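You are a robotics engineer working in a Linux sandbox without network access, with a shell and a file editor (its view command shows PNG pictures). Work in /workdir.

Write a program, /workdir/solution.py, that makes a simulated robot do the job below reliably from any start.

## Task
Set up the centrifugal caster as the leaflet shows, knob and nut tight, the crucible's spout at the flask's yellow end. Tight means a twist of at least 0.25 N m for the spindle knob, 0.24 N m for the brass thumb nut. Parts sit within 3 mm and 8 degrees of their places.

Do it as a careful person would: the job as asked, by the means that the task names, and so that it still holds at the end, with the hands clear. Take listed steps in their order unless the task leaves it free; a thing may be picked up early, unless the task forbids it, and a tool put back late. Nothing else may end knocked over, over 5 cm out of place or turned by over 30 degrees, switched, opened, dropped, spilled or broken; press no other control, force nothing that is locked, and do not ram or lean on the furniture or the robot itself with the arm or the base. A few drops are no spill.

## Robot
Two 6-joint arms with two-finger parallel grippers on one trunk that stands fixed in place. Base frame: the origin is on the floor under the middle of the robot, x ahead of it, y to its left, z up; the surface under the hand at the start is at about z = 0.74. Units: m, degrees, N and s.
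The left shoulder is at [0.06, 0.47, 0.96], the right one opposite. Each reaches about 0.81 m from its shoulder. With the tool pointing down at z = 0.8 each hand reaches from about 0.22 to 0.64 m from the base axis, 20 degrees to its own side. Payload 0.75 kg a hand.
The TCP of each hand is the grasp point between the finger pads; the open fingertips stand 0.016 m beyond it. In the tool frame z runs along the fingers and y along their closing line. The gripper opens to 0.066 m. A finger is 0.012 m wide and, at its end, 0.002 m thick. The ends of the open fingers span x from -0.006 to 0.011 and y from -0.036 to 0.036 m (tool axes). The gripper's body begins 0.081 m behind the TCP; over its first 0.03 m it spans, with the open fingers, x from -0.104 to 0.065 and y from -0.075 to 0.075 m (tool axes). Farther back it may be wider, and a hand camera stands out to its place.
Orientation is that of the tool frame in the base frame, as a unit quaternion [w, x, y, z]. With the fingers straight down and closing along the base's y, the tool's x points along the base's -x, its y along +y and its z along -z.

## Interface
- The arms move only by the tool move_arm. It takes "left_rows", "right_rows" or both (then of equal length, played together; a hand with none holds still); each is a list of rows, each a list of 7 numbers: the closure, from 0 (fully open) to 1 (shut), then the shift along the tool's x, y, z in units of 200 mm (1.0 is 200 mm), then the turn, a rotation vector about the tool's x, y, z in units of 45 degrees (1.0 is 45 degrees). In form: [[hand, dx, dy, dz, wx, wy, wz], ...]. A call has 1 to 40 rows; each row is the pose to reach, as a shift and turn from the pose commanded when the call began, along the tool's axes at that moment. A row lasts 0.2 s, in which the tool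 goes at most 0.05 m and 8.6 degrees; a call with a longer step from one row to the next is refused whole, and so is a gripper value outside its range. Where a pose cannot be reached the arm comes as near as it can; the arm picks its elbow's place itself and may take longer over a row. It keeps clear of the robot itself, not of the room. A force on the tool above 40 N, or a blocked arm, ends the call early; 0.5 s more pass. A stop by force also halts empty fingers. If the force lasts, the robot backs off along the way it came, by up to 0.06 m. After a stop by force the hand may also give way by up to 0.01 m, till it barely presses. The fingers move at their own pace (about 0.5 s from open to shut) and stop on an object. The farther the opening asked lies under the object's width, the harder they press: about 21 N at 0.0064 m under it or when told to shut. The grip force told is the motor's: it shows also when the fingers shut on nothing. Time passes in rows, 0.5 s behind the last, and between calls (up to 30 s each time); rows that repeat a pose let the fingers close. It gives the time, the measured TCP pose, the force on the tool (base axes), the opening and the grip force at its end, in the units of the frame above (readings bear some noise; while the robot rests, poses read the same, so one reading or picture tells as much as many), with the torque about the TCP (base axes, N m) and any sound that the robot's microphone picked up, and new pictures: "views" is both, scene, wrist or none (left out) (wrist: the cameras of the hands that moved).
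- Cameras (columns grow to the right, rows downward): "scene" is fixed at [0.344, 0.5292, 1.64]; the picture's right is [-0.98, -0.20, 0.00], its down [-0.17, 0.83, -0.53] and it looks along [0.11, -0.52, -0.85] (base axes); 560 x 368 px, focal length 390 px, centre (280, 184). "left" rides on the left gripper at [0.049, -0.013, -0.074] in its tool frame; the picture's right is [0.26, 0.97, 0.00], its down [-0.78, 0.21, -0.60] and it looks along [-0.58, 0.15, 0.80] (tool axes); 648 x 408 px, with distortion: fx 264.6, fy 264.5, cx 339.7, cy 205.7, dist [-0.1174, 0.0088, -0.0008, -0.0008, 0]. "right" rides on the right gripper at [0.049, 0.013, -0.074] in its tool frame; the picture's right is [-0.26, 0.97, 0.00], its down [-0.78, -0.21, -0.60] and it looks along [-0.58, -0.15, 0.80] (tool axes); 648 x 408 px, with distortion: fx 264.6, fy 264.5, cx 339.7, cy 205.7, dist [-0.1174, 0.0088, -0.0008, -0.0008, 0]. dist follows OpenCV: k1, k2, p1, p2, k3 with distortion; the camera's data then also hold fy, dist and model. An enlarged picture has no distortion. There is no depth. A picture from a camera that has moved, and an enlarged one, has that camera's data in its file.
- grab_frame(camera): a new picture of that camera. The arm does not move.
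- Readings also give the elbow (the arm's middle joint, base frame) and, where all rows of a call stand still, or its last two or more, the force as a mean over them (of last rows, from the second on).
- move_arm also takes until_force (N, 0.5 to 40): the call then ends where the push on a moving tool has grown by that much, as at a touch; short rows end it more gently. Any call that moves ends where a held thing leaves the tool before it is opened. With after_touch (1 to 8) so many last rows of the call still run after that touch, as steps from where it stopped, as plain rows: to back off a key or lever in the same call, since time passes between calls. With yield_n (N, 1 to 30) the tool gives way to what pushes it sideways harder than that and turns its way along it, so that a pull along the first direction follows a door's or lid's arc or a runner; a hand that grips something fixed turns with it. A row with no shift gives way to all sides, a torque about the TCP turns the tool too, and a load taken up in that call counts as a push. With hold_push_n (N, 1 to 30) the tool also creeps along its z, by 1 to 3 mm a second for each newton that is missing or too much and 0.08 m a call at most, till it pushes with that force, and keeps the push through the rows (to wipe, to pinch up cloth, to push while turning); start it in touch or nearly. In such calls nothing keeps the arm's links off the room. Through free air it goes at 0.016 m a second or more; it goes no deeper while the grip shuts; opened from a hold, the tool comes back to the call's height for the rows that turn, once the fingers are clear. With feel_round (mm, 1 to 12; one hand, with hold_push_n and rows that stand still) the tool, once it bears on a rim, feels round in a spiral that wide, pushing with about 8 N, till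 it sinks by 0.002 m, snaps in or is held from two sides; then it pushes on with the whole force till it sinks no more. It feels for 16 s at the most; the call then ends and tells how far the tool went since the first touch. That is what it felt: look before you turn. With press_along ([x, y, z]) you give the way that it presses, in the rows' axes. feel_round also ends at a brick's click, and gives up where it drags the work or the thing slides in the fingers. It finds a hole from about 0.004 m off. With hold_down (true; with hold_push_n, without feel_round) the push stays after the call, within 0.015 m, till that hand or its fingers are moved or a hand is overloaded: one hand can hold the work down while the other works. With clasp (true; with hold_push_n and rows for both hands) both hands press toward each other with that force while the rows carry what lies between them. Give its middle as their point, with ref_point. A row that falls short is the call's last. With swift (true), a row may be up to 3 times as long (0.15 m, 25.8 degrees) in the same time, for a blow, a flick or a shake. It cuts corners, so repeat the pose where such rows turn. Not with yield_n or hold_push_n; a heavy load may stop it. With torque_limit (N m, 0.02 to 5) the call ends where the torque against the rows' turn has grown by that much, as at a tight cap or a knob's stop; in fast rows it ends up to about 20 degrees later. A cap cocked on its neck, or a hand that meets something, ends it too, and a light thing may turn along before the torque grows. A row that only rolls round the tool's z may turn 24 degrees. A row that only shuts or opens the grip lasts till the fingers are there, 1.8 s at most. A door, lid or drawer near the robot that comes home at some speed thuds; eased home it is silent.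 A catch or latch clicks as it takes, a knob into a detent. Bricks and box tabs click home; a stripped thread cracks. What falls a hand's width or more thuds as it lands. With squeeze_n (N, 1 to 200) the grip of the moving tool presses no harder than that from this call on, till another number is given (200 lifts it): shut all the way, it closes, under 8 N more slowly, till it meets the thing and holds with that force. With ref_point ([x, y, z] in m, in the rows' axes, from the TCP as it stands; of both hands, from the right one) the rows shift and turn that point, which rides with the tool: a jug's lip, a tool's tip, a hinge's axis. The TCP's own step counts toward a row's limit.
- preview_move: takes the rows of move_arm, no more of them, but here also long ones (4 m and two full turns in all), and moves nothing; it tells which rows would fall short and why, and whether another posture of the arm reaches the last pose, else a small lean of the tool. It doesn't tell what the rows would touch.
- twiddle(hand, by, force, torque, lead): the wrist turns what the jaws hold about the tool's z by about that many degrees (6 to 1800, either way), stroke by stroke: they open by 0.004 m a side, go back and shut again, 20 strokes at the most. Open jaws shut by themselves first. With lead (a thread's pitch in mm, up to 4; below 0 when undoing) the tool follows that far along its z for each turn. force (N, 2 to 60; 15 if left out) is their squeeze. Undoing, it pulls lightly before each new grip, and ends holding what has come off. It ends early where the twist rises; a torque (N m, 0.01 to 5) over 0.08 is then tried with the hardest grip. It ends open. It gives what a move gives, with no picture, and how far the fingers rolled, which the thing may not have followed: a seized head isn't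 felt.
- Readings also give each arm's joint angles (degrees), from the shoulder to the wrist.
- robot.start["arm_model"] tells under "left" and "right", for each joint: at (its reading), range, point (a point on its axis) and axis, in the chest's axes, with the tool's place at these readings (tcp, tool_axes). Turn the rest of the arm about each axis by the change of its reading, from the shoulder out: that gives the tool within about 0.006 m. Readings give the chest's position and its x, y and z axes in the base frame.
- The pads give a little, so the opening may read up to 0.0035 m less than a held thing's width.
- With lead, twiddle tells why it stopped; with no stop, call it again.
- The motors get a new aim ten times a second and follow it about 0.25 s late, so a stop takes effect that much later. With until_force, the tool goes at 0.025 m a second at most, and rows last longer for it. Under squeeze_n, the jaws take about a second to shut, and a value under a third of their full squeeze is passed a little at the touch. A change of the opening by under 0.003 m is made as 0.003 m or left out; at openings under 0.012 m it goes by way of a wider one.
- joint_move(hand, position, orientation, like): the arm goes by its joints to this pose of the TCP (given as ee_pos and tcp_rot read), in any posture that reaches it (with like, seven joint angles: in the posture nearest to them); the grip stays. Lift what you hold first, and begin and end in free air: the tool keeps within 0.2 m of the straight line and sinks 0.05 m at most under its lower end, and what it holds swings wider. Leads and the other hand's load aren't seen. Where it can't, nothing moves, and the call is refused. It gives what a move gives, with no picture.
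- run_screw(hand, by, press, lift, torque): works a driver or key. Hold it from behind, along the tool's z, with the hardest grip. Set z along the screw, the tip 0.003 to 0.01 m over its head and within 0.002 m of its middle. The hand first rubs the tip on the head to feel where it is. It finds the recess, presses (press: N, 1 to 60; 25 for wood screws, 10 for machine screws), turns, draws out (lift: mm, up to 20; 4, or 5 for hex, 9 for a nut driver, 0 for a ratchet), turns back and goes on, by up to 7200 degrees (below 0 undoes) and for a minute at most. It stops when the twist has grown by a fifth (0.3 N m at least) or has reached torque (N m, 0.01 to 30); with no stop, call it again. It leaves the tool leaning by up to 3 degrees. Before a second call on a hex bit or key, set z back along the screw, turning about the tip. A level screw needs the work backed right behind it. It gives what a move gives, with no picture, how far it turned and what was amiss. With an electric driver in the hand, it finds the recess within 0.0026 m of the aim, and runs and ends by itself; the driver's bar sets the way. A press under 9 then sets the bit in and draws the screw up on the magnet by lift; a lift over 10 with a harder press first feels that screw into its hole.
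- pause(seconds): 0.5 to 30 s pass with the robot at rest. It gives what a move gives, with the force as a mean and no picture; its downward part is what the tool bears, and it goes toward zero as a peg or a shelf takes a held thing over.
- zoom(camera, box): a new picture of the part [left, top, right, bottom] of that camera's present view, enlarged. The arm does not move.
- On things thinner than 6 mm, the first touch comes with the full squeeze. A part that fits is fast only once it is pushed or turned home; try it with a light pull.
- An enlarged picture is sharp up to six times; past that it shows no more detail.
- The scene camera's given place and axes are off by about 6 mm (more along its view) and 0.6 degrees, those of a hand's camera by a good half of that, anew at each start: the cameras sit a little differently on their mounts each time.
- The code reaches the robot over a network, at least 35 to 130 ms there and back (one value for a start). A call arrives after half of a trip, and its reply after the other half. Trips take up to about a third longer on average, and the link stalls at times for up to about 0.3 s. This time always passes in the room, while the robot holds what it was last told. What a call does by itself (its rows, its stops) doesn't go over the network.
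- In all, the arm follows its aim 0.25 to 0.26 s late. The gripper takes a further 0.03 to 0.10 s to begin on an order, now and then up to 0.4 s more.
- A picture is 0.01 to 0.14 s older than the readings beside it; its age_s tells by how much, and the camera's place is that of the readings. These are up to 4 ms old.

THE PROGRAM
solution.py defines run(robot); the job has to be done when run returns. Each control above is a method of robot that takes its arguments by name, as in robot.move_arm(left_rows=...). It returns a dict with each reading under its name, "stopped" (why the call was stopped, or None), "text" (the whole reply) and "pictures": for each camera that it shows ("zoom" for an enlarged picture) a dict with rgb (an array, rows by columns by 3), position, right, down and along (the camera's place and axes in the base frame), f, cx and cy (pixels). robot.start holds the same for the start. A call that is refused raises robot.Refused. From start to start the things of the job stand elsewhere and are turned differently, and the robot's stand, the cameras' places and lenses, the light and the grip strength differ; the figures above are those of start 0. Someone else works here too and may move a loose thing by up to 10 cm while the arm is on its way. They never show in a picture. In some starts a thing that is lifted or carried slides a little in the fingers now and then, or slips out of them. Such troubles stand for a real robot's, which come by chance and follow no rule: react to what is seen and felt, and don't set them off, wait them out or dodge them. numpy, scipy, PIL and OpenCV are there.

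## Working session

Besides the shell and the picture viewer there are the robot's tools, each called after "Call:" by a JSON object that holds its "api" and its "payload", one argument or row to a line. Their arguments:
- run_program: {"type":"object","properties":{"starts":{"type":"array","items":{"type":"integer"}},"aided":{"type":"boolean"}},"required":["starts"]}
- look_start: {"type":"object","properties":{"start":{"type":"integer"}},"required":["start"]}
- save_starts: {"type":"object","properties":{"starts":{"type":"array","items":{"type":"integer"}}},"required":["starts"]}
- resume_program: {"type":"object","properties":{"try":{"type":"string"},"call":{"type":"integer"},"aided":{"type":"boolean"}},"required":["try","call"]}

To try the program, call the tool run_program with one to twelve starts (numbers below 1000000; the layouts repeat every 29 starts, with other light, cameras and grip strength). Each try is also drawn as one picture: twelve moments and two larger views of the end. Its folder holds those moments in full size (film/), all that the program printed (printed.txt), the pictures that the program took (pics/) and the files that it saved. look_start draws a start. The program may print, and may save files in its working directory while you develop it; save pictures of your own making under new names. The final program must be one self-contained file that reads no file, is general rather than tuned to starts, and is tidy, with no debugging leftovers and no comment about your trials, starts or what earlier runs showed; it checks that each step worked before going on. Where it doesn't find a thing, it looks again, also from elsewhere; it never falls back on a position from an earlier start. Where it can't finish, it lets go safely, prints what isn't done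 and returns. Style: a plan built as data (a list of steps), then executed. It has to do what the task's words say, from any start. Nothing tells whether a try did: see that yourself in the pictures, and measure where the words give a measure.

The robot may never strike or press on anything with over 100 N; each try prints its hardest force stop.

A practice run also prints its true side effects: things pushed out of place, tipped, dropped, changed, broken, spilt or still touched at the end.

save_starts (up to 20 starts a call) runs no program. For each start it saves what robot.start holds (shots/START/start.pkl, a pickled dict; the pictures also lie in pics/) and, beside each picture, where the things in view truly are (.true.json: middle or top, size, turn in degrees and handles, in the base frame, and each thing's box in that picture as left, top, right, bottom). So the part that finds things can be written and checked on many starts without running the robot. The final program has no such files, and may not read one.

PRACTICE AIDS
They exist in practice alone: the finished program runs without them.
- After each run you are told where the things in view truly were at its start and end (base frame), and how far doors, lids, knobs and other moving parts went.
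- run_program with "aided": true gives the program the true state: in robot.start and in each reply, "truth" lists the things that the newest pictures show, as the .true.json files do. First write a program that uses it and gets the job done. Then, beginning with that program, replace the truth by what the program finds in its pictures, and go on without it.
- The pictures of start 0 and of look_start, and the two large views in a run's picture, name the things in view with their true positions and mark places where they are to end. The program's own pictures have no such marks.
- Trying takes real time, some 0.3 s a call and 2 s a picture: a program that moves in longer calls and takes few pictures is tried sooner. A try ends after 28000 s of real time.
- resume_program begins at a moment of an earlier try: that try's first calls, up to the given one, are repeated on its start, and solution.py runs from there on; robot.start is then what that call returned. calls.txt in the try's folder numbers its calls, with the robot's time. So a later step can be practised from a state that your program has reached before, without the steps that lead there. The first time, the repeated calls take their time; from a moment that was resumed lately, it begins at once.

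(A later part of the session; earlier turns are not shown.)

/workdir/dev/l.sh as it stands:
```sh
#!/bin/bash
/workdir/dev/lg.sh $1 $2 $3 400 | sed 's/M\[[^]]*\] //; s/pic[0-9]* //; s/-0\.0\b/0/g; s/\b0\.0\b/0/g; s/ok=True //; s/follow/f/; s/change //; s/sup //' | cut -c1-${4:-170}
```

```bash
cd /workdir; cat src/g_place.py src/j_plan.py
```

```text
# ------------------------------------------------------------------ what is where

FLASK_ON_REST = 6 * MM
VIEWS = [(0.36, 0.10), (0.22, 0.12), (0.47, 0.15), (0.52, 0.30), (0.36, 0.32), (0.22, 0.33),
         (0.29, 0.02), (0.42, 0.23), (0.29, 0.22), (0.56, 0.42), (0.42, 0.45)]


def resting_height(body):
    return BENCH + FLASK_ON_REST * (body.name == "flask")


class Workplace:
    """The two hands and all that they have seen."""

    def __init__(self, robot):
        self.robot, self.hands = robot, [Hand(robot, side) for side in ("left", "right")]
        self.base, self.rotor, self.rest, self.leaflet, self.loose = None, None, None, None, []
        self.lost, self.obstacles, self.misgrasps = [], [], Counter()

    def things(self):
        return [body for body in [self.base, self.rotor, self.rest, self.leaflet] + self.loose + self.obstacles
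                if body and not body.held]

    def screens(self, hand):
        return [hand.jaws()] + [body for body in [hand.held] + self.things() if body and body not in self.obstacles]

    def miss(self, part, hand):
        """Take in that a part is no longer where it was thought to be."""
        if part.held:
            hand.empty()
        self.loose.remove(part)
        self.lost.append(Body(FALLS[part.name].part, part.T) if part.name in FALLS else part)

    # -------------------------------------------------------------- moving clear of things

    def gap_around(self, T, shape, skip=None, far=0.02):
        """The room between a shape at T and the things."""
        skin = apply(T, shape.skin)
        low, high = skin.min(0), skin.max(0)
        for thing in self.things():
            theirs, their_low, their_high = thing.extent()
            if thing is not skip and max(*(low - their_high), *(their_low - high)) < far:
                far = thing.shape.distance(apply(inv(thing.T), skin), far)
                far = shape.distance(apply(inv(T), theirs), far)
        return far

    def headroom(self, points):
        """The room over the bench and over low things that may stand beside the parts."""
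        return (points[:, 2] - BENCH - 0.045 * (abs(points[:, 1] - self.base.T[1, 3]) > 0.41)).min()

    def clearance(self, hand, T, opening, skip=None):
        """The room around the fingers, and around the rest of the gripper and the forearm."""
        fingers = self.gap_around(T, jaws_shape(round(opening / MM)), skip)
        q = joints_for(hand.shoulder, T)
        forearm = self.gap_around(pose(wrist_of(T), rz(q[0]) @ ry(q[1] + q[2] - np.pi / 2)), FOREARM_SHAPE)
        return fingers, min(self.gap_around(T, GRIPPER, skip), forearm, self.headroom(apply(T, GRIPPER.skin)))

    def crossing(self, hand, start, goal):
        """Poses from one to the other that are in reach, turning either way round, or None."""
        spin = Rotation.from_matrix(goal[:3, :3] @ start[:3, :3].T).as_quat()
        short = wrap(2 * np.arctan2(spin[2], spin[3]))
        for angle in (short, short - np.copysign(2 * np.pi, short)):
            rest = rotvec((rz(angle) @ start[:3, :3]).T @ goal[:3, :3])
            count = int(max(norm(wrist_of(goal) - wrist_of(start)) / 0.03, (abs(angle) + norm(rest)) / (6 * DEG))) + 2
            poses = [pose(wrist_of(start) * (1 - t) + wrist_of(goal) * t, rz(angle * t) @ start[:3, :3] @ turn(rest * t))
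                     @ pose(UP * HAND) for t in np.linspace(0, 1, count)]
            path = np.array([hand.readings_for(T) for T in poses])
            if (abs(np.clip(path, *JOINT_RANGE) - path)[1:, 3:] == 0).all() and abs(np.diff(path, axis=0)).max() < 1:
                return poses
        if not hand.held:
            first, last = hand.readings_for(start), hand.readings_for(goal)
            return [hand.true_pose(q) for q in np.linspace(first, last, int(abs(last - first).max() / (5 * DEG)) + 2)]

    def passes(self, hand, T, room):
        jaws = jaws_shape(round(hand.gap / MM))
        if min(*self.clearance(hand, T, hand.gap), self.headroom(apply(T, jaws.corners))) < room \
                or hand.trunk_room(hand.readings_for(T)) < 4 * MM:
            return False
        if not hand.held:
            return True
        skin = apply(T @ hand.held.T, hand.held.shape.skin)
        return min(self.gap_around(T @ hand.held.T, hand.held.shape), self.headroom(skin),
                   np.maximum(skin[:, 0] - TRUNK_FRONT, skin[:, 2] - TRUNK_TOP).min() + 0.01) >= room

    def travel(self, hand, goal):
        """Up, across at the lowest height that clears everything, and down to the goal."""
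        for other in self.hands:
            if other is not hand and goal is not hand.home and norm((other.T - other.home)[:3, 3]) > 0.06:
                self.travel(other, other.home)
        start = hand.T
        for height in np.arange(min(start[2, 3], goal[2, 3]), 1.12, 0.02):
            ends = [raised(T, max(0, height - T[2, 3])) for T in (start, goal)]
            poses = self.crossing(hand, *ends)
            if poses and (not self.base or all(self.passes(hand, T, 0.016) for T in poses)):
                down = np.linspace(ends[1][2, 3] - goal[2, 3], 0, int((ends[1][2, 3] - goal[2, 3]) / 0.02) + 2)
                if hand.held:
                    hand.follow(hand.line(ends[0]))
                across = poses[1:] if hand.held else hand.line(ends[0], 0.03) + poses
                hand.follow(across + [raised(goal, dz) for dz in down])
                return
        raise Trouble(f"the {hand.side} hand has no clear way")

    def set_jaws(self, hand, opening):
        """Open or close the empty fingers, once they have risen clear of things."""
        for _ in range(3 if self.base and opening != hand.opening else 0):
            if self.gap_around(hand.T, hand.jaws().shape) < 0.012:
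                hand.rise(0.02, 0.01)
        hand.grip(opening)

    # -------------------------------------------------------------- looking

    def measure(self, hand, picture, free, reach, start=None):
        """Fit the bodies and the hand's pose to a picture; keep the result if the first body fits."""
        bodies, before = list(free), {body: body.T for body in free}
        carrier, covariance = fit([picture], hand.T, slack(8, 8, 2.5, 2.5), free, self.screens(hand), reach, start)
        first = bodies[0]
        if first in self.loose and first.kind.symmetry == 1:
            wrong = first.support < 0.48 or marks_support(picture, carrier, first, self.screens(hand)) < 0.42
        else:
            wrong = first.support < (0.55 if first in self.loose else 0.5)
        if wrong or first.seen < 40:
            for body in bodies:
                body.T = before[body]
            return False
        hand.learn(carrier, 6 * covariance[:6, :6] + np.diag(slack(0.1, 0.1, 0.05, 0.05) ** 2))
        change = covariance[6:, :6] @ np.linalg.solve(covariance[:6, :6], between(carrier, hand.T))
        for body, x in zip(bodies, change.reshape(-1, 6)):
            body.T = body.T @ step(x)
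        return True

    def look(self, hand, free, doubt, focus=None):
        """Look closely at the first of these bodies, which may seem off by `doubt`, and at what is held."""
        target = next(iter(free))
        focus = apply(target.T, target.shape.corners) if focus is None else focus
        points = apply(inv(hand.T), focus)
        if hand.held:
            near = apply(hand.held.T, hand.held.shape.skin)
            points = np.vstack([points, near[norm(near) < 0.07]])
        picture = hand.picture(points, doubt + 3 * MM)
        if hand.held:
            self.find_held(hand, picture)
        expected, middle = target.T, focus.mean(0)
        ray = middle - (hand.T @ hand.mount)[:3, 3]
        start = None
        if doubt > 3 * MM:
            spins = (0,) if target.kind.symmetry == ROUND or doubt < 8 * MM else (-4 * DEG, 0, 4 * DEG)
            depths = np.linspace(-doubt, doubt, 2 * int(doubt / norm(ray) * 25) + 3) * 0.7
            snap(picture, hand.T, target, [pose(middle + unit(ray) * depth, rz(spin)) @ pose(-middle) @ expected
                                           for depth, spin in product(depths, spins)], self.screens(hand), doubt)
            if target.name == "arm" and target in self.loose:
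                slide_along(picture, hand.T, target, self.screens(hand), doubt)
            start, target.T = expected @ inv(target.T) @ hand.T, expected
        depths = apply(in_camera(picture, hand.T, target), outline(picture, hand.T, target, most=100)[0])[:, 2]
        return self.measure(hand, picture, free, 3.5 * MM * picture.f / np.median([*depths, norm(ray)]), start)

    def find_held(self, hand, picture):
        """Measure how the part sits in the fingers, where it may have slid or swung."""
        part, screens = hand.held, self.screens(hand)
        if not hand.holds():
            raise Trouble(f"the {part.name} is not in the fingers")
        if not in_sight(picture, hand.T, part, screens, 0.35):
            return
        before, swings = part.T, [(0,), (-6, -3, 3, 6), (-24, -18, -12), (12, 18, 24)]
        groups = [[pose(PAD - hand.T[2, :3] * drop, ry(angle * DEG)) @ pose(-PAD) @ before for angle in angles]
                  for drop, angles in product((0, 0.014), swings)]
        settle(picture, hand.T, part, groups, screens, 8 * MM)
        if part.support < 0.4:
            part.T = before
            raise Trouble(f"the {part.name} does not show in the fingers")

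    def sight(self, hand, part, doubt):
        """Look closely at a part that lies on the bench, or at the stretch of it near the fingers."""
        skin = apply(part.T, part.shape.skin)
        away = norm(skin - hand.T[:3, 3])
        lift, tilt = (6, 4) if part.propped else (0.2, 0.1)
        free = {part: slack(15, lift, tilt, 8 * (part.kind.symmetry < ROUND))}
        return self.look(hand, free, doubt, skin[away < np.hypot(away.min(), 0.08)])

    # -------------------------------------------------------------- searching

    def search(self, hand, picture, name, propped=False):
        """The thing of this name, lying flat or propped on something, that the picture shows and a closer
        look confirms, with that closer picture."""
        screens, kind, found = self.screens(hand), KINDS[name], []
        view = PlanView(picture, hand.T, [body for body in screens if body is not self.rest])
        if self.base:
            view.seen &= (abs(GRID - self.base.T[:2, 3] + (0.1, 0)) < (0.38, 0.45)).all(-1)
        for poses in view.guesses(kind, 3 if propped else 8):
            body = Body(name, poses[0])
            rests = map(kind.shape.on_edge, tilts(12, 8, 16, 28)) if propped else [pose(UP * (resting_height(body) - BENCH))]
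            score = snap(picture, hand.T, body, [T @ rest for T, rest in product(poses, rests)], screens, 0.01)
            if score > (0.25 if kind.tint == GREEN else 0.42) and share_seen(picture, hand.T, body, screens) > 0.6:
                found.append((score, body))
        for _, body in sorted(found, key=lambda guess: -guess[0])[:3]:
            close = hand.picture(apply(inv(hand.T) @ body.T, body.shape.corners), 0.012)
            if self.confirm(hand, close, body, screens, view.bench):
                return body, close
        return None, None

    def confirm(self, hand, picture, body, screens, bench):
        """Whether the body, as it is or turned to look much alike, has the picture's edges and its own tint."""
        marked, propped, results = body.kind.symmetry == 1 and body.name != "base", body.propped, []
        guesses = [body.T, body.T @ body.shape.end_for_end] if marked else [body.T]
        if body.kind.symmetry <= 2 and (body.name in FALLS or not marked):
            guesses += [T @ pose(R=rz(np.pi / 2)) for T in guesses]
        turns = np.array(list(product(*[(-5, 0, 5) if propped else (0,)] * 2, (-6, -3, -1.5, 0, 1.5, 3, 6)))) * DEG
        for guess in guesses:
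            snap(picture, hand.T, body, [guess @ pose(R=turn(vector)) for vector in turns], screens, 0.012)
            if body.name == "arm":
                fit([picture], hand.T, slack(), {body: slack(8, 8, 1, 4)}, screens, 14)
                slide_along(picture, hand.T, body, screens, 0.08)
            for reach in (24, 14, 7)[not propped:]:
                fit([picture], hand.T, slack(), {body: slack(8, 8, 3, 4)}, screens, reach)
            marks = np.nan_to_num(marks_support(picture, hand.T, body, screens)) if marked else 1
            results.append((marks, body.support, body.T))
        marks, body.support, body.T = max(results, key=lambda result: result[0] + result[1])
        x, y, z, length, width = np.array(body.kind.patch) * MM
        spots = [(x + a * length, y + b * width, z) for a, b in product(np.linspace(-0.42, 0.42, 8), repeat=2)]
        uv = picture.project(apply(in_camera(picture, hand.T, body), spots))
        u, v = uv[picture.shows(uv)].astype(int).T
        tinted = (likeness(picture.tone[v, u] @ TINT.T - bench, body.kind.tint) > 0.2).sum() > 0.25 * len(spots)
        height = body.extent()[1][2] if propped else body.T[2, 3]
        lies = abs(height - resting_height(body)) < (0.025 if self.base else 0.07) \
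            and tilt_of(body.T) < (45 if propped else 12) * DEG
        enough = (0.45 if body.name == "arm" else 0.6) + 0.1 * (propped or body.name in FALLS)
        return marks > 0.5 and body.support > enough and tinted and lies

    def views(self, near=None):
        """The hands' places for a look at the bench; those that show the point `near` come first."""
        views = [(hand, pose((x, y * hand.sign, 1.02), DOWN)) for some in (VIEWS[:3], VIEWS[3:6], VIEWS[6:])
                 for hand in self.hands for x, y in some]
        return views if near is None else sorted(views, key=lambda view: norm(view[1][:2, 3] + (0.08, 0) - near[:2]))

    def views_of(self, hand, spot):
        """The hand's places for a look at a spot from its own side."""
        heading = np.arctan2(*(spot - hand.shoulder)[1::-1])
        views = [pose((*spot[:2], 0.98), rz(heading + aside * DEG)) @ pose((-back, 0, 0), tool_turn(0, 0.4))
                 for back, aside in ((0.08, 0), (0.1, 15), (0.1, -15), (0.13, 0), (0.16, 0), (0.2, 0))]
        return [(hand, view) for view in views if hand.strain(view) < np.inf]

    def hands_by(self, spot):
        return sorted(self.hands, key=lambda hand: norm(hand.shoulder - spot))

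    def pictures(self, views):
        """Go to one view after another and give the hand with its picture."""
        for hand, view in views:
            self.set_jaws(hand, WIDEST)
            self.travel(hand, view)
            if hand.mount is not hand.told_mount or hand.calibrate():
                yield hand, hand.picture()

    def find_base(self):
        """Find the caster's base, and set the readings of both hands right by it."""
        for finder, picture in self.pictures(self.views()):
            rough, _ = self.search(finder, picture, "base")
            if rough and all(self.orient(hand, rough.T[:3, 3]) for hand in self.hands_by(rough.T[:3, 3])):
< truncated lines 257-281 >
...None
        T = ends[contrasts.argmax()]
        skew = wrap(yaw_of(T), np.pi / 2)
        square = flattened(T) @ pose(R=rz(-skew * (abs(skew) < 10 * DEG)))
        return Body("base", flattened(pose(wrist_of(hand.T) - wrist_of(square @ inv(T) @ hand.T)) @ square))

    def survey(self, names, near=None):
        """Look from one place after another till these things are found. Gives what is still missing."""
        names = list(names)
        for hand, picture in self.pictures(self.views(near) if names else ()):
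            if share_seen(picture, hand.T, self.base, self.screens(hand)) > 0.5:
                self.look(hand, {self.base: slack()}, 0.015)
            for name in list(names):
                body = self.recognise(hand, picture, name, near is not None)
                if body and self.take_in(body):
                    names.remove(name)
            if not names:
                break
        return names

    def recognise(self, hand, picture, name, lost):
        """The part as the picture shows it, or None. One that was lost may also have fallen over or be propped up."""
        def evidence(body):
            return (body.support - 0.5) * body.seen if body else -np.inf

        ways = [name] + [way for way, fall in FALLS.items() if fall.part == name and lost]
        flat = max((self.search(hand, picture, way)[0] for way in ways), key=evidence)
        if lost and name != "flask" and (not flat or flat.propped or flat.support < 0.7):
            propped, _ = self.search(hand, picture, name, True)
            if propped and propped.propped and evidence(propped) > 0.9 * evidence(flat):
                return propped
        if flat:
            eye = (hand.T @ hand.mount)[:3, 3]
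            ray = flat.T[:3, 3] - eye
            flat.T = pose(eye + ray * (resting_height(flat) - eye[2]) / ray[2], rz(yaw_of(flat.T)))
        return flat

    def take_in(self, body):
        """Count a part among the loose ones, unless a known thing is in its place."""
        if self.gap_around(body.T, body.shape, self.rest) < -5 * MM or \
                any(norm((body.T - other.T)[:3, 3]) < 0.02 for other in self.loose):
            return False
        self.loose.append(body)
        if body.name == "flask" and not self.rest:
            self.rest = Body("rest", flattened(body.T), shape=FLASK_REST)
        return True

    def find_leaflet(self):
        """Find the leaflet's stand with the scene camera, which the known things set right."""
        scene = self.robot.start["pictures"]["scene"]
        camera, pictures = camera_pose(scene), [Picture(scene)]
        for hand in self.hands:
            self.travel(hand, hand.home)
            picture = Picture(self.robot.grab_frame(camera="scene")["pictures"]["scene"])
            _, uv, normal = map(np.vstack, zip(*[outline(picture, camera, body, (), 80) for body in self.things()]))
            picture.centre = picture.centre + best_shift(picture, uv, normal, 16, 1)[0]
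            pictures.append(picture)
        score, T = leaflet_in(pictures, camera, self.base)
        if score < 0.25:
            raise Trouble("the leaflet is not to be seen")
        self.leaflet = Body("leaflet", T, shape=LEAFLET)


# ------------------------------------------------------------------ the plan

# seat: the part's place on the base or the arm; thread: how far over it the part is left, to be screwed down;
# entries: how far over that it meets a pin or a rim; loose: no pin centres it; aside: from how far to the side
# it comes, where it would hide its seat; swing: how far it may be turned above its last pin. In mm, degrees, N m.
Task = namedtuple("Task", "action part on seat entries loose aside swing thread twist",
                  defaults=[None, None, (), False, 0, 0, 0, 0])
PLAN = [
    Task("locate", "base"),
    Task("find", "parts"),
    Task("make room for", "arm"),
    Task("fit", "arm", "base", (0, 0, 62), entries=[38, 35, 9], aside=70, swing=24),
    Task("fit", "collar", "base", (0, 0, 74), entries=[26]),
    Task("square", "arm", "base", (0, 0, 62)),
    Task("fit", "knob", "base", (0, 0, 84), entries=[7], thread=9),
    Task("tighten", "knob", "base", (0, 0, 84), entries=[16], twist=0.25),
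    Task("fit", "large weight", "arm", (-120, 0, 12), entries=[52.5]),
    Task("fit", "large weight", "arm", (-120, 0, 24), entries=[40.5]),
    Task("fit", "small weight", "arm", (-120, 0, 36), entries=[28.5]),
    Task("fit", "nut", "arm", (-120, 0, 48), entries=[9.5], thread=7),
    Task("tighten", "nut", "arm", (-120, 0, 48), entries=[16.5], twist=0.24),
    Task("fit", "cradle", "arm", (142, 0, 12), entries=[7]),
    Task("fit", "carriage", "arm", (68, 0, 12), entries=[7]),
    Task("fit", "crucible", "arm", (68, 0, 20), entries=[8], loose=True),
    Task("fit", "flask", "arm", (142, 0, 21), entries=[45, 32], loose=True),
]
FITS = [task for task in PLAN if task.action == "fit"]
ATTEMPTS = 10
TIPPING = 68 * DEG


class Job(Fitter):
    def seat_of(self, task):
        return Seat(self.base if task.on == "base" else self.rotor, pose((task.seat + UP * task.thread) * MM),
                    np.array(task.entries) * MM, task.loose, task.aside * MM, task.swing * DEG)

    def part_for(self, task):
        """A loose part of the kind that the step needs. What has gone missing is searched for first."""
        seat = self.seat_of(task)
        self.search_lost()
        for part in [part for part in self.lost if part.name == task.part]:
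            self.search_seat(part, seat)
        parts = [part for part in self.loose if part.name == task.part]
        if not parts:
            raise Trouble(f"no {task.part} is to be seen")
        return min(parts, key=lambda part: norm((part.T - seat.T)[:3, 3]))

    def search_lost(self):
        """Look for the parts that have gone missing, and set those upright that have fallen over."""
        for _ in range(3):
            for part in list(self.lost):
                if not self.survey([part.name], part.T[:3, 3]):
                    self.lost.remove(part)
            fallen = [part for part in self.loose if part.name in FALLS]
            if not fallen:
                return
            for part in fallen:
                self.tip_up(part)

    def tip_up(self, part):
        """Give a fallen part most of a quarter turn and let it go on an edge, so that it tips onto its next face."""
        shoulder, on_edge = self.hands_by(part.T[:3, 3])[0].shoulder, part.shape.on_edge(ry(TIPPING))
        spots = sorted(((cost + 20 * abs(norm(T[:2, 3] - shoulder[:2]) - 0.42), T)
                        for cost, T in free_poses(self, part)), key=itemgetter(0))
        goal = min((T @ on_edge for _, T in spots[:24] + [(0, part.T)]),
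                   key=lambda goal: [best_move(self, part, start, goal).cost for start in (part.T, None)])
        move = self.ready_move(part, goal)
        hand = move.hand
        print(f"tipping up the {part.name}")
        self.grab(part, move)
        self.lift(hand)
        self.travel(hand, raised(move.goal, 0.02) @ inv(part.T))
        self.lower_anywhere(hand)
        self.miss(part, hand)
        hand.follow(hand.line(hand.T @ pose(-0.05 * UP), 0.01), free=False)

    def ready_move(self, part, goal, lift=0.04, caught=False):
        """The move that takes the part to a goal, after laying it down elsewhere if that helps.
        One that is caught on its pin is taken from there if at all possible."""
        ideal = best_move(self, part, None, goal, lift)
        for tolerance in (3, 5, 7, np.inf, np.inf) if ideal.hand else ():
            self.draw_out(part)
            direct = best_move(self, part, part.T, goal, lift)
            if direct.cost < ideal.cost + tolerance or direct.hand and caught:
                return direct
            detour = stopover(self, part, pickups(self, part), ideal)
            if not detour.hand and direct.cost > ideal.cost + 7:
                detour = stopover(self, part, pickups(self, part, 400), ideal)
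                detour = detour if detour.hand else self.cleared_stopover(part, ideal)
            if direct.hand and not detour.hand:
                return direct
            detour = detour if detour.hand else stopover(self, part, pickups(self, part), toward=ideal.hand)
            if detour.hand:
                self.shift(part, detour)
        raise Trouble(f"no grasp takes the {part.name} to its place")

    def draw_out(self, part):
        """Slide a part that cannot be picked up to a better place."""
        move = NO_MOVE if part.T[2, 3] > BENCH + 0.03 or pickups(self, part, 1) else slide_for(self, part)
        if move.hand:
            self.slide(part, move)

    def cleared_stopover(self, part, then):
        """A stopover that is made free by laying the parts there aside."""
        others = [other for other in self.loose if other is not part and other.name not in ("arm", "flask")]
        firsts = pickups(self, part, 400)
        with self.imagine(without=others):
            wanted = stopover(self, part, firsts, then)
        if not wanted.hand:
            return wanted
        kept_free = Body(part.name, wanted.goal)
        for other in others:
            if part.shape.distance(apply(inv(wanted.goal) @ other.T, other.shape.skin)) < 0.025:
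                firsts = pickups(self, other)
                self.obstacles.append(kept_free)
                aside = stopover(self, other, firsts)
                self.obstacles.pop()
                if aside.hand:
                    self.shift(other, aside)
        return stopover(self, part, pickups(self, part, 400), then)

    def put_on(self, part, seat):
        """Take a part to its seat and see that it sits there."""
        move = self.ready_move(part, seat.T, seat.entries[0] + 0.03, seat.catches(part.T))
        hand, seat = move.hand, seat._replace(place=inv(seat.anchor.T) @ move.goal)
        self.grab(part, move)
        try:
            self.mount(hand, seat)
        except Trouble as trouble:
            fell_on = part.held and not hand.holds() and norm(seat.miss(hand)[:2]) < 0.01
            if not (fell_on or part.held and seat.catches(hand.T @ part.T) and not seat.loose):
                raise
            print(f"fit the {part.name}: {trouble}")
            self.let_go(hand)
            self.recover()
        self.inspect(hand, part, seat, seat.bears(part.T) and not seat.loose)
        if not seat.bears(part.T):
            raise Trouble(f"the {part.name} does not sit right")

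    def attach(self, part):
        """Count a part as one with the arm from now on."""
        self.loose = [other for other in self.loose if other is not part]
        if self.rotor:
            self.rotor.shape = self.rotor.shape.joined(part.shape, inv(self.rotor.T) @ part.T)
        else:
            self.rotor = part

    @contextmanager
    def imagine(self, tasks=(), without=()):
        """For a while, think of these steps, from the first on, as done and of these parts as gone."""
        loose, rotor = self.loose, self.rotor
        self.loose = [part for part in loose if part not in without]
        for task in tasks:
            self.attach(Body(task.part, self.seat_of(task).T))
        yield
        self.loose, self.rotor = loose, rotor

    # -------------------------------------------------------------- the steps

    def locate(self, _):
        self.base = None
        for hand in self.hands:
            hand.jump(joints_for(hand.shoulder, hand.home))
        self.find_base()

    def find(self, _):
        wanted = Counter(task.part for task in FITS) - Counter(part.name for part in self.loose)
        missing = self.survey(sorted(wanted.elements(), key=lambda name: -KINDS[name].patch[4]))
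        if missing:
            raise Trouble("not to be seen: " + ", ".join(missing))
        self.find_leaflet()

    def make_room_for(self, _):
        """Move away the parts that would be hard to get at once the arm is on."""
        self.search_lost()
        arm = [part for part in self.loose if part.name == "arm"]
        for part in [part for part in self.loose if part not in arm]:
            number = max(k for k, task in enumerate(FITS) if task.part == part.name)
            with self.imagine(FITS[:number], arm):
                later = best_move(self, part, part.T, None)
            if later.cost < 1 and not later.grasp.slant:
                continue
            self.draw_out(part)
            firsts = pickups(self, part)
            if firsts and (later.cost > firsts[0].cost + 1 or later.grasp.slant):
                with self.imagine(FITS[:number]):
                    detour = stopover(self, part, firsts, best_move(self, part, None, self.seat_of(FITS[number]).T))
                if detour.hand:
                    self.shift(part, detour)

    def fit(self, task):
        seat, part = self.seat_of(task), self.part_for(task)
        if not seat.bears(part.T):
            self.put_on(part, seat)
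        if not task.thread:
            self.attach(part)

    def square(self, task):
        self.nudge_arm(self.seat_of(task).T)

    def tighten(self, task):
        part = self.part_for(task)
        self.screw(part, self.seat_of(task), task.twist)
        self.attach(part)

    # -------------------------------------------------------------- when a step goes wrong

    def recover(self):
        """Get the hands free of whatever they touch, and lay down what they hold."""
        for hand in self.hands:
            if hand.held and not hand.holds():
                self.miss(hand.held, hand)
            if not hand.held:
                hand.grip(min(WIDEST, hand.gap + 0.012))
            if hand.T[2, 3] < 1.0 and not (self.base and self.passes(hand, hand.T, 0.019)):
                hand.rise(0.06, 0.01)
            hand.renew_aim()
            if hand.held:
                self.put_aside(hand)

    def carry_out(self, task):
        """Do a step, trying again where it goes wrong. Gives whether it is done."""
        for attempt in range(ATTEMPTS):
            try:
                if attempt:
                    self.recover()
                getattr(self, task.action.replace(" ", "_"))(task)
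                return True
            except (Trouble, self.robot.Refused) as trouble:
                print(f"{task.action} the {task.part}: {trouble}")
        return False

    def withdraw(self):
        for attempt in range(5):
            with suppress(Trouble, self.robot.Refused):
                for hand in self.hands:
                    if hand.held and attempt > 2:
                        self.lower_anywhere(hand)
                self.recover()
                for hand in self.hands:
                    self.travel(hand, hand.home)
                return


def run(robot):
    job = Job(robot)
    left = list(dropwhile(job.carry_out, PLAN))
    job.withdraw()
    print("Not done: " + "; ".join(f"{task.action} the {task.part}" for task in left) if left
          else "The caster is set up.")
```

```bash
cd /workdir; cat src/i_skills.py; dev/l.sh 045_start12 190 235 200
```

```text
# ------------------------------------------------------------------ the skills

PITCH = 1.5 * MM
PLAY = slack(0.4, 0.2, 0.1, 1.5)
JOINT_DRAG = 0.15
# Tries at getting a part onto a pin: how far short of the pin it is aimed, how wide it sweeps, how deep it presses.
RUBS = np.array([(0, 3.5, 5.5), (2.5, 4.5, 6.5), (0, 3, 8), (3, 6, 6), (1, 4, 9), (2, 8, 7)]) * MM


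class Seat(namedtuple("Seat", "anchor place entries loose aside swing")):
    """A part's place on the base or the arm, and the way there as the plan gives it."""

    @property
    def T(self):
        return self.anchor.T @ self.place

    def turned(self, angle):
        return self._replace(place=self.place @ pose(R=rz(angle)))

    def holding(self, hand, height, short=0.0):
        """The tool's pose that holds its part at this height over the seat, or so much nearer to the shoulder."""
        tool = self.T @ pose(UP * height) @ inv(hand.held.T)
        return pose(short * unit((hand.shoulder - wrist_of(tool)) * (1, 1, 0))) @ tool

    def miss(self, hand):
        return between(self.T, hand.T @ hand.held.T)

    def catches(self, T):
        """Whether a part at T is on the seat's pin or within its rim."""
        miss = between(self.T, T)
        return norm(miss[:2]) < 6 * MM and -0.01 < miss[2] < self.entries[0] - 3 * MM

    def bears(self, T):
        """Whether a part at T sits on the seat; one that is down on its pins is centred by them."""
        miss = between(self.T, T)
        return norm(miss[:2]) < (2.5 if self.loose else 5) * MM and abs(miss[2]) < 3 * MM and norm(miss[3:]) < 6 * DEG

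    def mishaps(self):
        """Groups of poses in which a part may be stuck over the seat: tilted, or swung round its first pin."""
        stuck = [[self.T @ pose(UP * height, tilt) for tilt in [np.eye(3)] + tilts(8, 10, 22)]
                 for height in np.arange(0, self.entries[0] + 6 * MM, 5 * MM)]
        swung = [[self.T @ pose(UP * height * MM, ry(tilt * DEG) @ rz(yaw * DEG)) for yaw in range(0, 360, 5)]
                 for height, tilt in ((5, -10), (0, 0), (9, 0)) if self.swing]
        return swung + stuck


class Fitter(Workplace):
    """Takes parts from the bench and puts them on the caster."""

    # -------------------------------------------------------------- taking and letting go

    def approach(self, hand, part, grasp):
        self.set_jaws(hand, grasp.opening)
        tight = [height for height in np.arange(0.06, 0.15, 0.02)
                 if min(self.clearance(hand, backed(part.T, grasp, height), grasp.opening, part)) < 0.012]
        self.travel(hand, backed(part.T, grasp, max(tight, default=0.04) + 0.02))
        if tight:
            self.look_at_caster(hand, self.rotor or self.base, hand.T[:3, 3], 0.012)
        for height, near, doubt in ((60, 15, 15), (24, 4, 5), (4, 3, 3)):
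            hand.go(backed(part.T, grasp, height * MM), near * MM, near * MM, 0.01)
            if not self.sight(hand, part, doubt * MM):
                self.miss(part, hand)
                raise Trouble(f"the {part.name} is not where it was")
        hand.go(part.T @ grasp.G, 1.5 * MM, 1.2 * MM, 3 * MM)
        if norm(between(hand.T, part.T @ grasp.G)[:3]) > 4 * MM:
            self.misgrasps[part.name, hand, grasp.width] += 1
            raise Trouble(f"the fingers do not get to the {part.name}")

    def pinch(self, hand, part, grasp):
        hand.grip(0.0)
        if abs(hand.gap + 1 * MM - grasp.width) > 3.5 * MM:
            self.misgrasps[part.name, hand, grasp.width] += 1
            raise Trouble(f"the fingers missed the {part.name}")

    def grab(self, part, move):
        hand, grasp = move.hand, move.grasp
        self.approach(hand, part, grasp)
        self.pinch(hand, part, grasp)
        middle = apply(inv(hand.T) @ part.T @ grasp.G, PAD)
        part.T, part.held = pose((0, -middle[1], 0)) @ inv(hand.T) @ part.T, True
        hand.held, hand.grasp, hand.load = part, grasp, part.load

    def lift(self, hand):
        part, grasp, lying = hand.held, hand.grasp, hand.T @ hand.held.T
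        away = backed(hand.T @ inv(grasp.G), grasp, 0.04 if grasp.slant else 0.022)
        hand.follow(hand.line(away, 8 * MM), free=False)
        if hand.T[2, 3] < away[2, 3] - 0.013 and hand.effort(hand.q, hand.load) > 0.88:
            hand.strength *= min(hand.effort(hand.q, hand.load), 0.98)
            self.set_down(hand, flattened(hand.T @ part.T, lying[2, 3]))
            raise Trouble(f"the {part.name} is too heavy to lift from there")
        self.check_held(hand)
        if norm(apply(part.T @ grasp.G, PAD) - PAD) > 0.01:
            self.set_down(hand, lying)
            raise Trouble(f"the {part.name} has slid in the fingers")

    def check_held(self, hand):
        near = apply(hand.held.T, hand.held.shape.skin)
        self.find_held(hand, hand.picture(near[norm(near) < 0.1], 8 * MM))

    def let_go(self, hand):
        hand.grip(release_opening(hand.grasp))
        hand.empty()

    def lay_down(self, hand, goal):
        self.travel(hand, raised(goal, 0.02) @ inv(hand.held.T))
        leeway = 7 * MM
        try:
            self.check_held(hand)
        except Trouble:
            if not hand.holds():
                raise
            leeway = 0.025
        self.set_down(hand, goal, leeway)

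    def set_down(self, hand, goal, leeway=7 * MM):
        part = hand.held
        hand.follow(hand.line(raised(goal, -2 * MM) @ inv(part.T), 4 * MM), free=False)
        if apply(hand.T @ part.T, part.shape.corners)[:, 2].min() > goal[2, 3] + leeway:
            self.obstacles.append(Body(part.name, goal))
            raise Trouble(f"something lies where the {part.name} was to be laid")
        self.let_go(hand)
        part.T = flattened(part.T, goal[2, 3])
        hand.rise(0.03, 0.01)
        if not self.sight(hand, part, 8 * MM):
            self.miss(part, hand)
            raise Trouble(f"the {part.name} did not stay where it was laid")

    def shift(self, part, move):
        """Take a part to another place on the bench."""
        self.grab(part, move)
        self.lift(move.hand)
        self.lay_down(move.hand, move.goal)

    def slide(self, part, move):
        """Draw a part nearer while the bench bears most of it."""
        self.grab(part, move)
        move.hand.load *= 0.35
        self.set_down(move.hand, move.goal)

    def put_aside(self, hand):
        grasp = hand.grasp._replace(G=inv(hand.held.T))
        move = stopover(self, Body(hand.held.name, hand.T @ hand.held.T), [Move(0, hand, grasp, None)])
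        if not move.hand:
            raise Trouble(f"there is no place to lay the {hand.held.name} down")
        self.lay_down(hand, move.goal)

    def lower_anywhere(self, hand):
        """Let the held part down onto whatever is under it."""
        while apply(hand.T @ hand.held.T, hand.held.shape.corners)[:, 2].min() > BENCH + 3 * MM:
            height = hand.T[2, 3]
            hand.rise(-6 * MM)
            if hand.T[2, 3] > height - 2 * MM:
                break
        self.let_go(hand)

    # -------------------------------------------------------------- putting parts on the caster

    def caster(self):
        return {self.base: slack(), self.rotor: PLAY} if self.rotor else {self.base: slack()}

    def around(self, hand, body, spot):
        """Points of a body near a spot, and as far from it as it takes to see some past what is held."""
        skin = apply(body.T, body.shape.skin)
        shown = apply(body.T, outline(hand.view, hand.T, body, self.screens(hand))[0])
        return np.vstack([skin[norm(skin - spot) < 0.07], shown[norm(shown - spot).argsort()[:90]]])

    def look_at_caster(self, hand, body, spot, doubt):
        focus = self.around(hand, body, spot)
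        return len(focus) > 0 and self.look(hand, {body: None, **self.caster()}, doubt, focus)

    def look_at_seat(self, hand, seat, doubt):
        return self.look_at_caster(hand, seat.anchor, seat.T[:3, 3], doubt)

    def hover(self, hand, seat):
        """Bring the held part over its seat, coming from the shoulder's side and looking on the way."""
        self.travel(hand, hand.eased(seat.holding(hand, seat.entries[0] + 0.03, seat.aside + 3 * MM)))
        seen = self.look_at_seat(hand, seat, 0.012)
        for height, short, near, pace in ((17, 0.4 * seat.aside, 4, 8), (7, 0, 2.5, 4)):
            hand.go(seat.holding(hand, seat.entries[0] + height * MM, short), near * MM, 4 * MM, pace * MM, 3)
            seen |= self.look_at_seat(hand, seat, near * MM if seen else 0.012)
        if not (seen or seat.aside):
            raise Trouble(f"the caster's {seat.anchor.name} does not show as it should")

    def bring(self, hand, seat, height):
        heights = np.linspace(seat.miss(hand)[2], height, len(hand.line(seat.holding(hand, height), 2.5 * MM)) + 1)
        hand.follow([hand.eased(seat.holding(hand, z)) for z in heights[1:]], free=False)

    def enter(self, hand, seat):
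        """Get the held part onto each pin, and past each rim, that it meets on its way down."""
        ways, tries = [(0, 0, 0)] * 3 * seat.loose + list(RUBS), Counter()
        while True:
            miss = seat.miss(hand)
            ahead = seat.entries[seat.entries < miss[2] + 7 * MM * norm(miss[3:5]) + 2.5 * MM]
            first = len(ahead) == len(seat.entries)
            if not first and norm(miss[:2]) > 7 * MM:
                raise Trouble(f"the {hand.held.name} has come down beside its seat")
            if not len(ahead):
                return
            entry = ahead[0]
            if tries[entry] == len(ways) or tries[entry] > 1 and not first and norm(miss[3:5]) > 7 * DEG:
                raise Trouble(f"the {hand.held.name} does not go on")
            if tries[entry] and miss[2] > entry - 1.8 * MM or miss[2] > entry + 9 * MM:
                self.bring(hand, seat, entry + 6 * MM)
                self.look_at_seat(hand, seat, 2 * MM)
            short, radius, press = ways[tries[entry]]
            if radius:
                height = min(seat.miss(hand)[2], entry + 0.5 * MM)
                hand.rub(seat.holding(hand, height, short * first), hand.held.T[:3, 3], radius, press)
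            else:
                self.bring(hand, seat, entry - 6 * MM)
            self.look_at_seat(hand, seat, 2 * MM)
            tries[entry] += 1

    def easiest_swing(self, hand, seat):
        """How far the held part is best turned from its seat on the way onto its first pin."""
        def cost(angle):
            tool = seat.turned(angle).holding(hand, seat.entries[0] + 0.02)
            strain = strain_at(hand, hand.grasp, tool @ hand.held.T, 0.0, hand.load)
            return strain + 2 * abs(angle) if self.passes(hand, tool, 0.015) else np.inf

        return seat.swing and min((seat.swing * k / 3 for k in (0, 1, -1, 2, -2, 3, -3)), key=cost)

    def swing_back(self, hand, seat, swing):
        """Get the held part down its first pin, turned as it is, and turn it back above the last."""
        turned = seat.turned(swing)._replace(entries=seat.entries[:-1])
        height = seat.entries[-1] + (5 if abs(swing) < 2 * seat.swing else 15) * MM
        self.enter(hand, turned)
        self.bring(hand, turned, height)
        self.look_at_seat(hand, seat, 2 * MM)
        for angles in np.linspace(swing, 0, round(abs(swing) / (8 * DEG)) * 8).reshape(-1, 8):
            hand.follow([hand.eased(seat.turned(angle).holding(hand, height)) for angle in angles], free=False)
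            self.look_at_seat(hand, seat, 2 * MM)

    def lower(self, hand, seat):
        """Lower the held part onto its seat, a piece at a time, working it loose where it sticks."""
        lowest = 0.0 if seat.loose else -2 * MM
        for _ in range(8):
            height = max(seat.miss(hand)[2] - 0.016, lowest)
            self.bring(hand, seat, height)
            if seat.miss(hand)[2] > height + 6 * MM:
                hand.rub(seat.holding(hand, seat.miss(hand)[2]), hand.held.T[:3, 3], *RUBS[0, 1:])
                self.look_at_seat(hand, seat, 2 * MM)
            if seat.miss(hand)[2] < (3 if height == lowest else 1.5) * MM:
                return

    def centre(self, hand, seat):
        """Lift the held part and set it down again till it is in the middle of its seat."""
        for near in np.linspace(0.9, 1.8, 8) * MM:
            self.look_at_seat(hand, seat, 2 * MM)
            if norm(seat.miss(hand)[:2]) < near:
                return
            hand.follow([raised(hand.T, 3 * MM)] + [seat.holding(hand, height * MM) for height in (4, 4, 4, 2, 0.5)],
                        free=False)

    def mount(self, hand, seat):
        """Put the held part on its seat and let go."""
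        swing = seat.miss(hand)[5]
        if not seat.catches(hand.T @ hand.held.T):
            self.lift(hand)
            swing = self.easiest_swing(hand, seat)
            self.hover(hand, seat.turned(swing))
        if seat.swing:
            self.swing_back(hand, seat, swing)
        self.enter(hand, seat)
        self.lower(hand, seat)
        if seat.loose:
            self.centre(hand, seat)
        self.let_go(hand)

    def inspect(self, hand, part, seat, pinned=False):
        """Rise till a part shows on its seat, or till two looks agree on where it is stuck or tilted.
        Of one that was let go down on its pins, fewer edges will do."""
        free, astray = {part: slack(2, 3, 2, 6 * (part.kind.symmetry < ROUND)), **self.caster()}, []
        guesses, foot = [[part.T]] + seat.mishaps(), part.shape.skin[norm(part.shape.skin) < 0.04]
        for _ in range(5):
            hand.rise(0.025, 6 * MM)
            part.T, screens = seat.T, self.screens(hand)
            if not in_sight(hand.view, hand.T, part, screens, 0.4):
                continue
            self.look_at_seat(hand, seat, 4 * MM)
            focus = np.vstack([apply(seat.T, part.shape.corners), self.around(hand, seat.anchor, seat.T[:3, 3])])
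            if (self.look(hand, free, 3 * MM, focus) or pinned and part.support > 0.3) and seat.bears(part.T):
                return
            focus = np.vstack([focus, apply(raised(seat.T, seat.entries[0]), part.shape.corners)])
            picture = hand.picture(apply(inv(hand.T), focus), 0.015)
            settle(picture, hand.T, part, [[T] for T in astray] + guesses, screens, 0.015)
            if apply(inv(seat.T) @ part.T, foot)[:, 2].min() > -3.5 * MM and self.measure(hand, picture, free, 6):
                if seat.bears(part.T) or any(norm(apply(part.T - T, foot)).mean() < 4 * MM for T in astray):
                    return
                astray.append(part.T)
        part.T = seat.T
        self.miss(part, hand)
        raise Trouble(f"the {part.name} does not show on its seat")

    def search_seat(self, part, seat):
        """Look whether a part that has gone missing is on its seat."""
        spot = seat.T[:3, 3]
        for hand, _ in self.pictures(view for hand in self.hands_by(spot) for view in self.views_of(hand, spot)[:1]):
            self.look_at_seat(hand, seat, 0.012)
            self.lost.remove(part)
            self.loose.append(part)
            with suppress(Trouble):
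                return self.inspect(hand, part, seat)

    def nudge_arm(self, goal):
        """Turn the arm to the middle of its play on the drive pin, by shutting the fingers on its rod."""
        def skew(doubt):
            focus = apply(self.base.T, self.base.shape.corners)
            seen = self.look(hand, {self.rotor: None, **self.caster()}, doubt, focus)
            return seen * abs(between(goal, self.rotor.T)[5])

        on_rod = [grasp for grasp in grasps("arm", True) if grasp.G[0, 3] < -0.1 and abs(grasp.G[1, 1]) > 0.9]
        options = [Move(grasp.cost + strain_at(hand, grasp, goal), hand, grasp, goal)
                   for hand, grasp in product(self.hands, on_rod)
                   if min(self.clearance(hand, goal @ grasp.G, grasp.opening)) > 5 * MM]
        cost, hand, grasp, _ = min(options, key=itemgetter(0), default=NO_MOVE)
        if cost == np.inf:
            return
        self.set_jaws(hand, grasp.opening)
        self.travel(hand, backed(goal, grasp, 0.06))
        for doubt in (12, 2, 2, 2):
            if skew(doubt * MM) < 0.45 * DEG:
                break
            hand.go(goal @ grasp.G, 3 * MM, 6 * MM, 8 * MM)
            skew(4 * MM)
            hand.go(goal @ grasp.G, 0.7 * MM)
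            hand.grip(0.0)
            hand.grip(grasp.opening)
            self.rotor.T = goal
        hand.rise(0.03, 0.01)

    # -------------------------------------------------------------- turning a thread

    def stroke_for(self, part, seat):
        """The hand, the grasp and the arc round the part's axis for the longest easy stroke."""
        best, yaws = (0.0, None, None, None), np.arange(-24, 24) * 7.5 * DEG
        for hand, lean in product(self.hands, LEANS[LEANS > 0]):
            grasp = grasp_for(PINCHES[part.name][0], 0.0, lean)
            arc = []
            for yaw in yaws:
                easy = strain_at(hand, grasp, pose(part.T[:3, 3], rz(yaw))) < 3 and \
                    crowding(self, hand, part, grasp, pose(seat.T[:3, 3], rz(yaw)), False) < 2.5
                arc = (arc + [yaw])[-17:] if easy else []
                worth = len(arc) - 2 * grasp.cost
                if len(arc) > 3 and (worth > best[0] or not best[1]):
                    best = worth, hand, grasp, (arc[-1], arc[0])
        if not best[1]:
            raise Trouble(f"no hand can turn the {part.name}")
        return best[1:]

    def swing(self, hand, part, grasp, first, last):
        """Take the hand round the part's axis. Gives the twist against it at the end."""
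        yaws = np.linspace(first, last, int(abs(last - first) / (7.6 * DEG)) + 2)[1:]
        aims, _ = hand.leads([hand.readings_for(pose(part.T[:3, 3], rz(yaw)) @ grasp.G) for yaw in yaws])
        hand.send(aims + aims[-1:] * 2)
        return hand.reply[hand.side + "_ft_torque"][2]

    def screw(self, part, seat, twist):
        """Turn a knob or nut down its thread, stroke by stroke, till it takes more than this twist."""
        hand, grasp, (first, last) = self.stroke_for(part, seat)
        self.approach(hand, part, grasp._replace(G=inv(part.T) @ pose(part.T[:3, 3], rz(first)) @ grasp.G))
        readings, peaks = [], 0
        for _ in range(int(10 * 2 * np.pi / (first - last))):
            self.look(hand, {part: slack(0.3, 2, 0.1, 15), **self.caster()}, 3 * MM)
            near = between(seat.T, part.T)[2] < 2 * MM
            self.pinch(hand, part, grasp)
            drag = np.clip(np.percentile(readings, 30), 0.05, 0.25) if len(readings) > 4 else JOINT_DRAG
            yaw, felt = first, [0.0]
            while yaw > last + DEG and min(felt[-2:]) < 1.8 * twist:
                here, yaw = yaw, max(last, yaw - (4 if peaks or max(felt) > 0.08 else 15) * DEG) if near else last
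                felt.append(self.swing(hand, part, grasp, here, yaw) - drag)
            hand.grip(grasp.opening)
            readings += [felt[1] + drag] * (not near)
            peaks += near * min(2, sum(torque > 1.05 * twist for torque in felt))
            if near and min(felt[-2:]) > 1.8 * twist or peaks >= 6:
                hand.rise(0.025, 6 * MM)
                return
            part.T = part.T @ pose(UP * PITCH * (yaw - first) / (2 * np.pi), rz(yaw - first))
            self.swing(hand, part, grasp, yaw, first)
            hand.go(pose(part.T[:3, 3], rz(first)) @ grasp.G, 2 * MM, 2 * MM, 3 * MM)
        raise Trouble(f"the {part.name} does not get tight")


  190 propped search 0.5s
  190 FOUND collar (True,) 0.91/117 at (381.5 337.7 749.3) yaw -2 tilt 28 true [[0.378, 0.339, 0.752] y-6.0 t29 z[0.738, 0.766]]
TAKE collar l cost -0.1 w32 lean -0 cant 0 slant 0 at (381.5 337.7 749.3) to (420.0 375.0 740.0)
  191 l grip 52 F(0 0.8 -1.5) gap 52.1/0.1
  192 l f 15 to (387.4 345.7 822.9) miss (0.4 -0.5 0)(-0.1 0 -0.1) F(-2.3 0.1 -0.5) gap 52.1/0.1
  193 l collar 0.97/115 (-0.7 -0.1 1.5)(0.1 0.1 0)
  194 l f 4 to (388.3 345.8 785.4) miss (-0.6 -0.5 -0.3)(0 0.1 0.1) F(-2.6 -0.4 -0.2) gap 52.1/0
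  195 l collar 0.92/113 (-0.1 0 0.1)(0.1 -0.2 0)
  196 l f 2 to (388.3 345.7 765.4) miss (1.1 -1.2 1.1)(0 0.2 -0.1) F(-0.2 0.1 0.7) gap 52.1/0.1
  197 l collar 0.87/112 (-0.2 0 -0.1)(0.1 0 0)
  198 l f 2 to (388.5 345.7 761.5) miss (1.2 -0.8 3.4)(-0.1 0 0.4) F(0 2.7 9.2) gap 52.1/0.1
  199 l f 2 to (388.5 345.7 761.5) miss (1.1 -0.6 3.4)(-0.3 0 0.4) F(-4.5 2.1 11.3) gap 51.8/0
  200 l f 2 to (388.5 345.7 760.0) miss (1.2 -0.6 4.8)(-0.2 0 0.5) F(-6.1 1.7 15.6) gap 51.8/0
  201 l f 3 to (388.5 345.7 758.5) miss (1.3 -0.4 6.1)(-0.3 0.1 0.7) F(-5.7 5.4 23.9) gap 51.5/0.1
   STOPPED move_arm stopped in row 5 (left hand): the force on the tool passed its limit at 40 N ; 
  202 l f 3 to (388.5 345.7 757.0) miss (1.4 -0.5 7.8)(-0.4 0.2 0.9) F(-1.3 2.1 8.8) gap 51.8/0.1
== LOST collar: call 202 t=300.1
== RECOVER: call 202 t=300.1
  203 l grip 64 F(0.2 -3.2 4.7) gap 62.7/0.1
  204 l f 6 to (391.2 341.5 827.4) miss (3.2 -0.8 1.9)(0.1 -1.4 -0.3) F(2.6 0.2 -0.3) gap 64.0/0
  205 JUMP
TAKE collar l cost -0.1 w32 lean -0 cant 0 slant 0 at (382.6 337.6 747.9) to (420.0 375.0 740.0)
  206 l grip 52 F(-1.0 0.4 0.8) gap 51.8/0
  207 l f 5 to (388.5 345.7 821.5) miss (-3.2 0 -8.1)(0.3 0.5 -0.6) F(-1.6 0.2 -2.9) gap 51.8/0
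  208 l collar 0.94/114 (0.2 0.1 0.1)(-0.3 0.1 0)
  209 l f 3 to (388.4 345.8 785.4) miss (-2.4 -0.1 -4.7)(0.1 0.4 -0.4) F(1.1 0.5 -2.1) gap 51.8/0.1
  210 l f 1 to (388.4 345.8 785.4) miss (-0.3 -0.2 -2.7)(0.1 0.2 0) F(-1.5 0.2 -1.5) gap 51.8/0
  211 l collar 0.84/113 (-0.3 0.1 0)(0.2 -0.1 0)
  212 l f 2 to (388.6 345.6 765.4) miss (-0.4 -0.4 -0.6)(0.1 0.4 -0.1) F(-2.9 0.7 2.3) gap 51.8/0
  213 l collar 0.88/112 (0.1 0.1 0.4)(0 -0.1 0)
  214 l f 2 to (388.6 345.5 761.1) miss (-0.2 0.2 3.6)(-0.3 0.1 0.4) F(-1.8 1.9 13.1) gap 51.5/0.1
  215 l f 2 to (388.6 345.5 761.1) miss (-0.1 0 3.5)(-0.1 0.2 0.3) F(-5.6 4.2 16.9) gap 51.5/0.1
  216 l f 2 to (388.6 345.5 759.6) miss (-0.1 0.2 4.9)(-0.1 0.2 0.4) F(-8.1 3.3 20.2) gap 51.2/0.1
   STOPPED move_arm stopped in row 5 (left hand): the force on the tool passed its limit at 40 N ; 
  217 l f 3 to (388.6 345.5 758.1) miss (0 0 6.7)(-0.2 0.4 0.7) F(0.3 2.5 8.8) gap 51.5/0.1
== LOST collar: call 217 t=317.9
== RECOVER: call 217 t=317.9
  218 l grip 64 F(0.1 -4.1 6.3) gap 62.4/0
  219 l f 6 to (390.1 341.7 827.2) miss (4.7 -0.4 4.7)(-0.1 -2.0 -0.4) F(0.3 0.5 0.1) gap 63.7/0.1
  220 JUMP
TAKE collar l cost -0.1 w32 lean 0 cant 0 slant 0 at (382.6 337.4 747.5) to (420.0 375.0 740.0)
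  221 l grip 52 F(-3.6 1.8 0.6) gap 51.5/0
  222 l f 5 to (388.6 345.5 821.1) miss (-2.1 0.6 -7.1)(0.2 0.6 -0.6) F(0.3 -0.1 -1.9) gap 51.5/0.1
  223 l collar 0.96/114 (-0.1 0.2 -0.5)(0 0.4 -0.2)
  224 l f 3 to (389.0 345.3 785.6) miss (-0.9 -0.1 -5.0)(0.2 0.2 -0.2) F(1.4 0 -1.5) gap 51.5/0
  225 l f 1 to (389.0 345.3 785.6) miss (0.6 -0.1 -1.7)(0.1 -0.2 -0.1) F(0.1 0.2 -0.5) gap 51.5/0
  226 l collar 0.90/113 (0.4 -0.1 0.2)(0 -0.4 0.2)
  227 l f 2 to (388.4 345.4 765.4) miss (0.6 0.2 -0.5)(0 -0.1 0) F(-2.7 -0.3 4.3) gap 51.5/0.1
  228 l collar 0.88/112 (-0.3 -0.3 0.1)(0 0 0)
  229 l f 2 to (388.7 345.6 761.3) miss (0.5 0 3.4)(0 -0.1 0.3) F(-3.6 3.3 12.8) gap 51.5/0.1
  230 l f 2 to (388.7 345.6 761.3) miss (0.6 0 3.4)(-0.1 0 0.4) F(-6.0 3.5 13.7) gap 51.2/0.1
  231 l f 2 to (388.7 345.6 759.8) miss (0.7 0.1 4.9)(-0.1 0 0.4) F(-7.0 5.0 21.5) gap 51.2/0.1
   STOPPED move_arm stopped in row 5 (left hand): the force on the tool passed its limit at 40 N ; 
  232 l f 3 to (388.7 345.6 758.3) miss (0.7 0.3 6.5)(-0.2 0.1 0.7) F(-1.8 1.8 8.0) gap 51.2/0
== BEFORE arm: call 232 t=335.6
TAKE arm l cost 0.9 w40 lean 4 cant 0 slant 0 at (283.7 93.7 740.0) to (480.7 229.9 755.0)
  233 l f 3 to (389.4 345.9 784.7) miss (5.1 -0.8 4.1)(0 -1.8 -0.4) F(-2.6 -0.2 0.9) gap 51.5/0.1
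  234 l grip 54 F(-2.6 -0.1 1.5) gap 54.5/0
```

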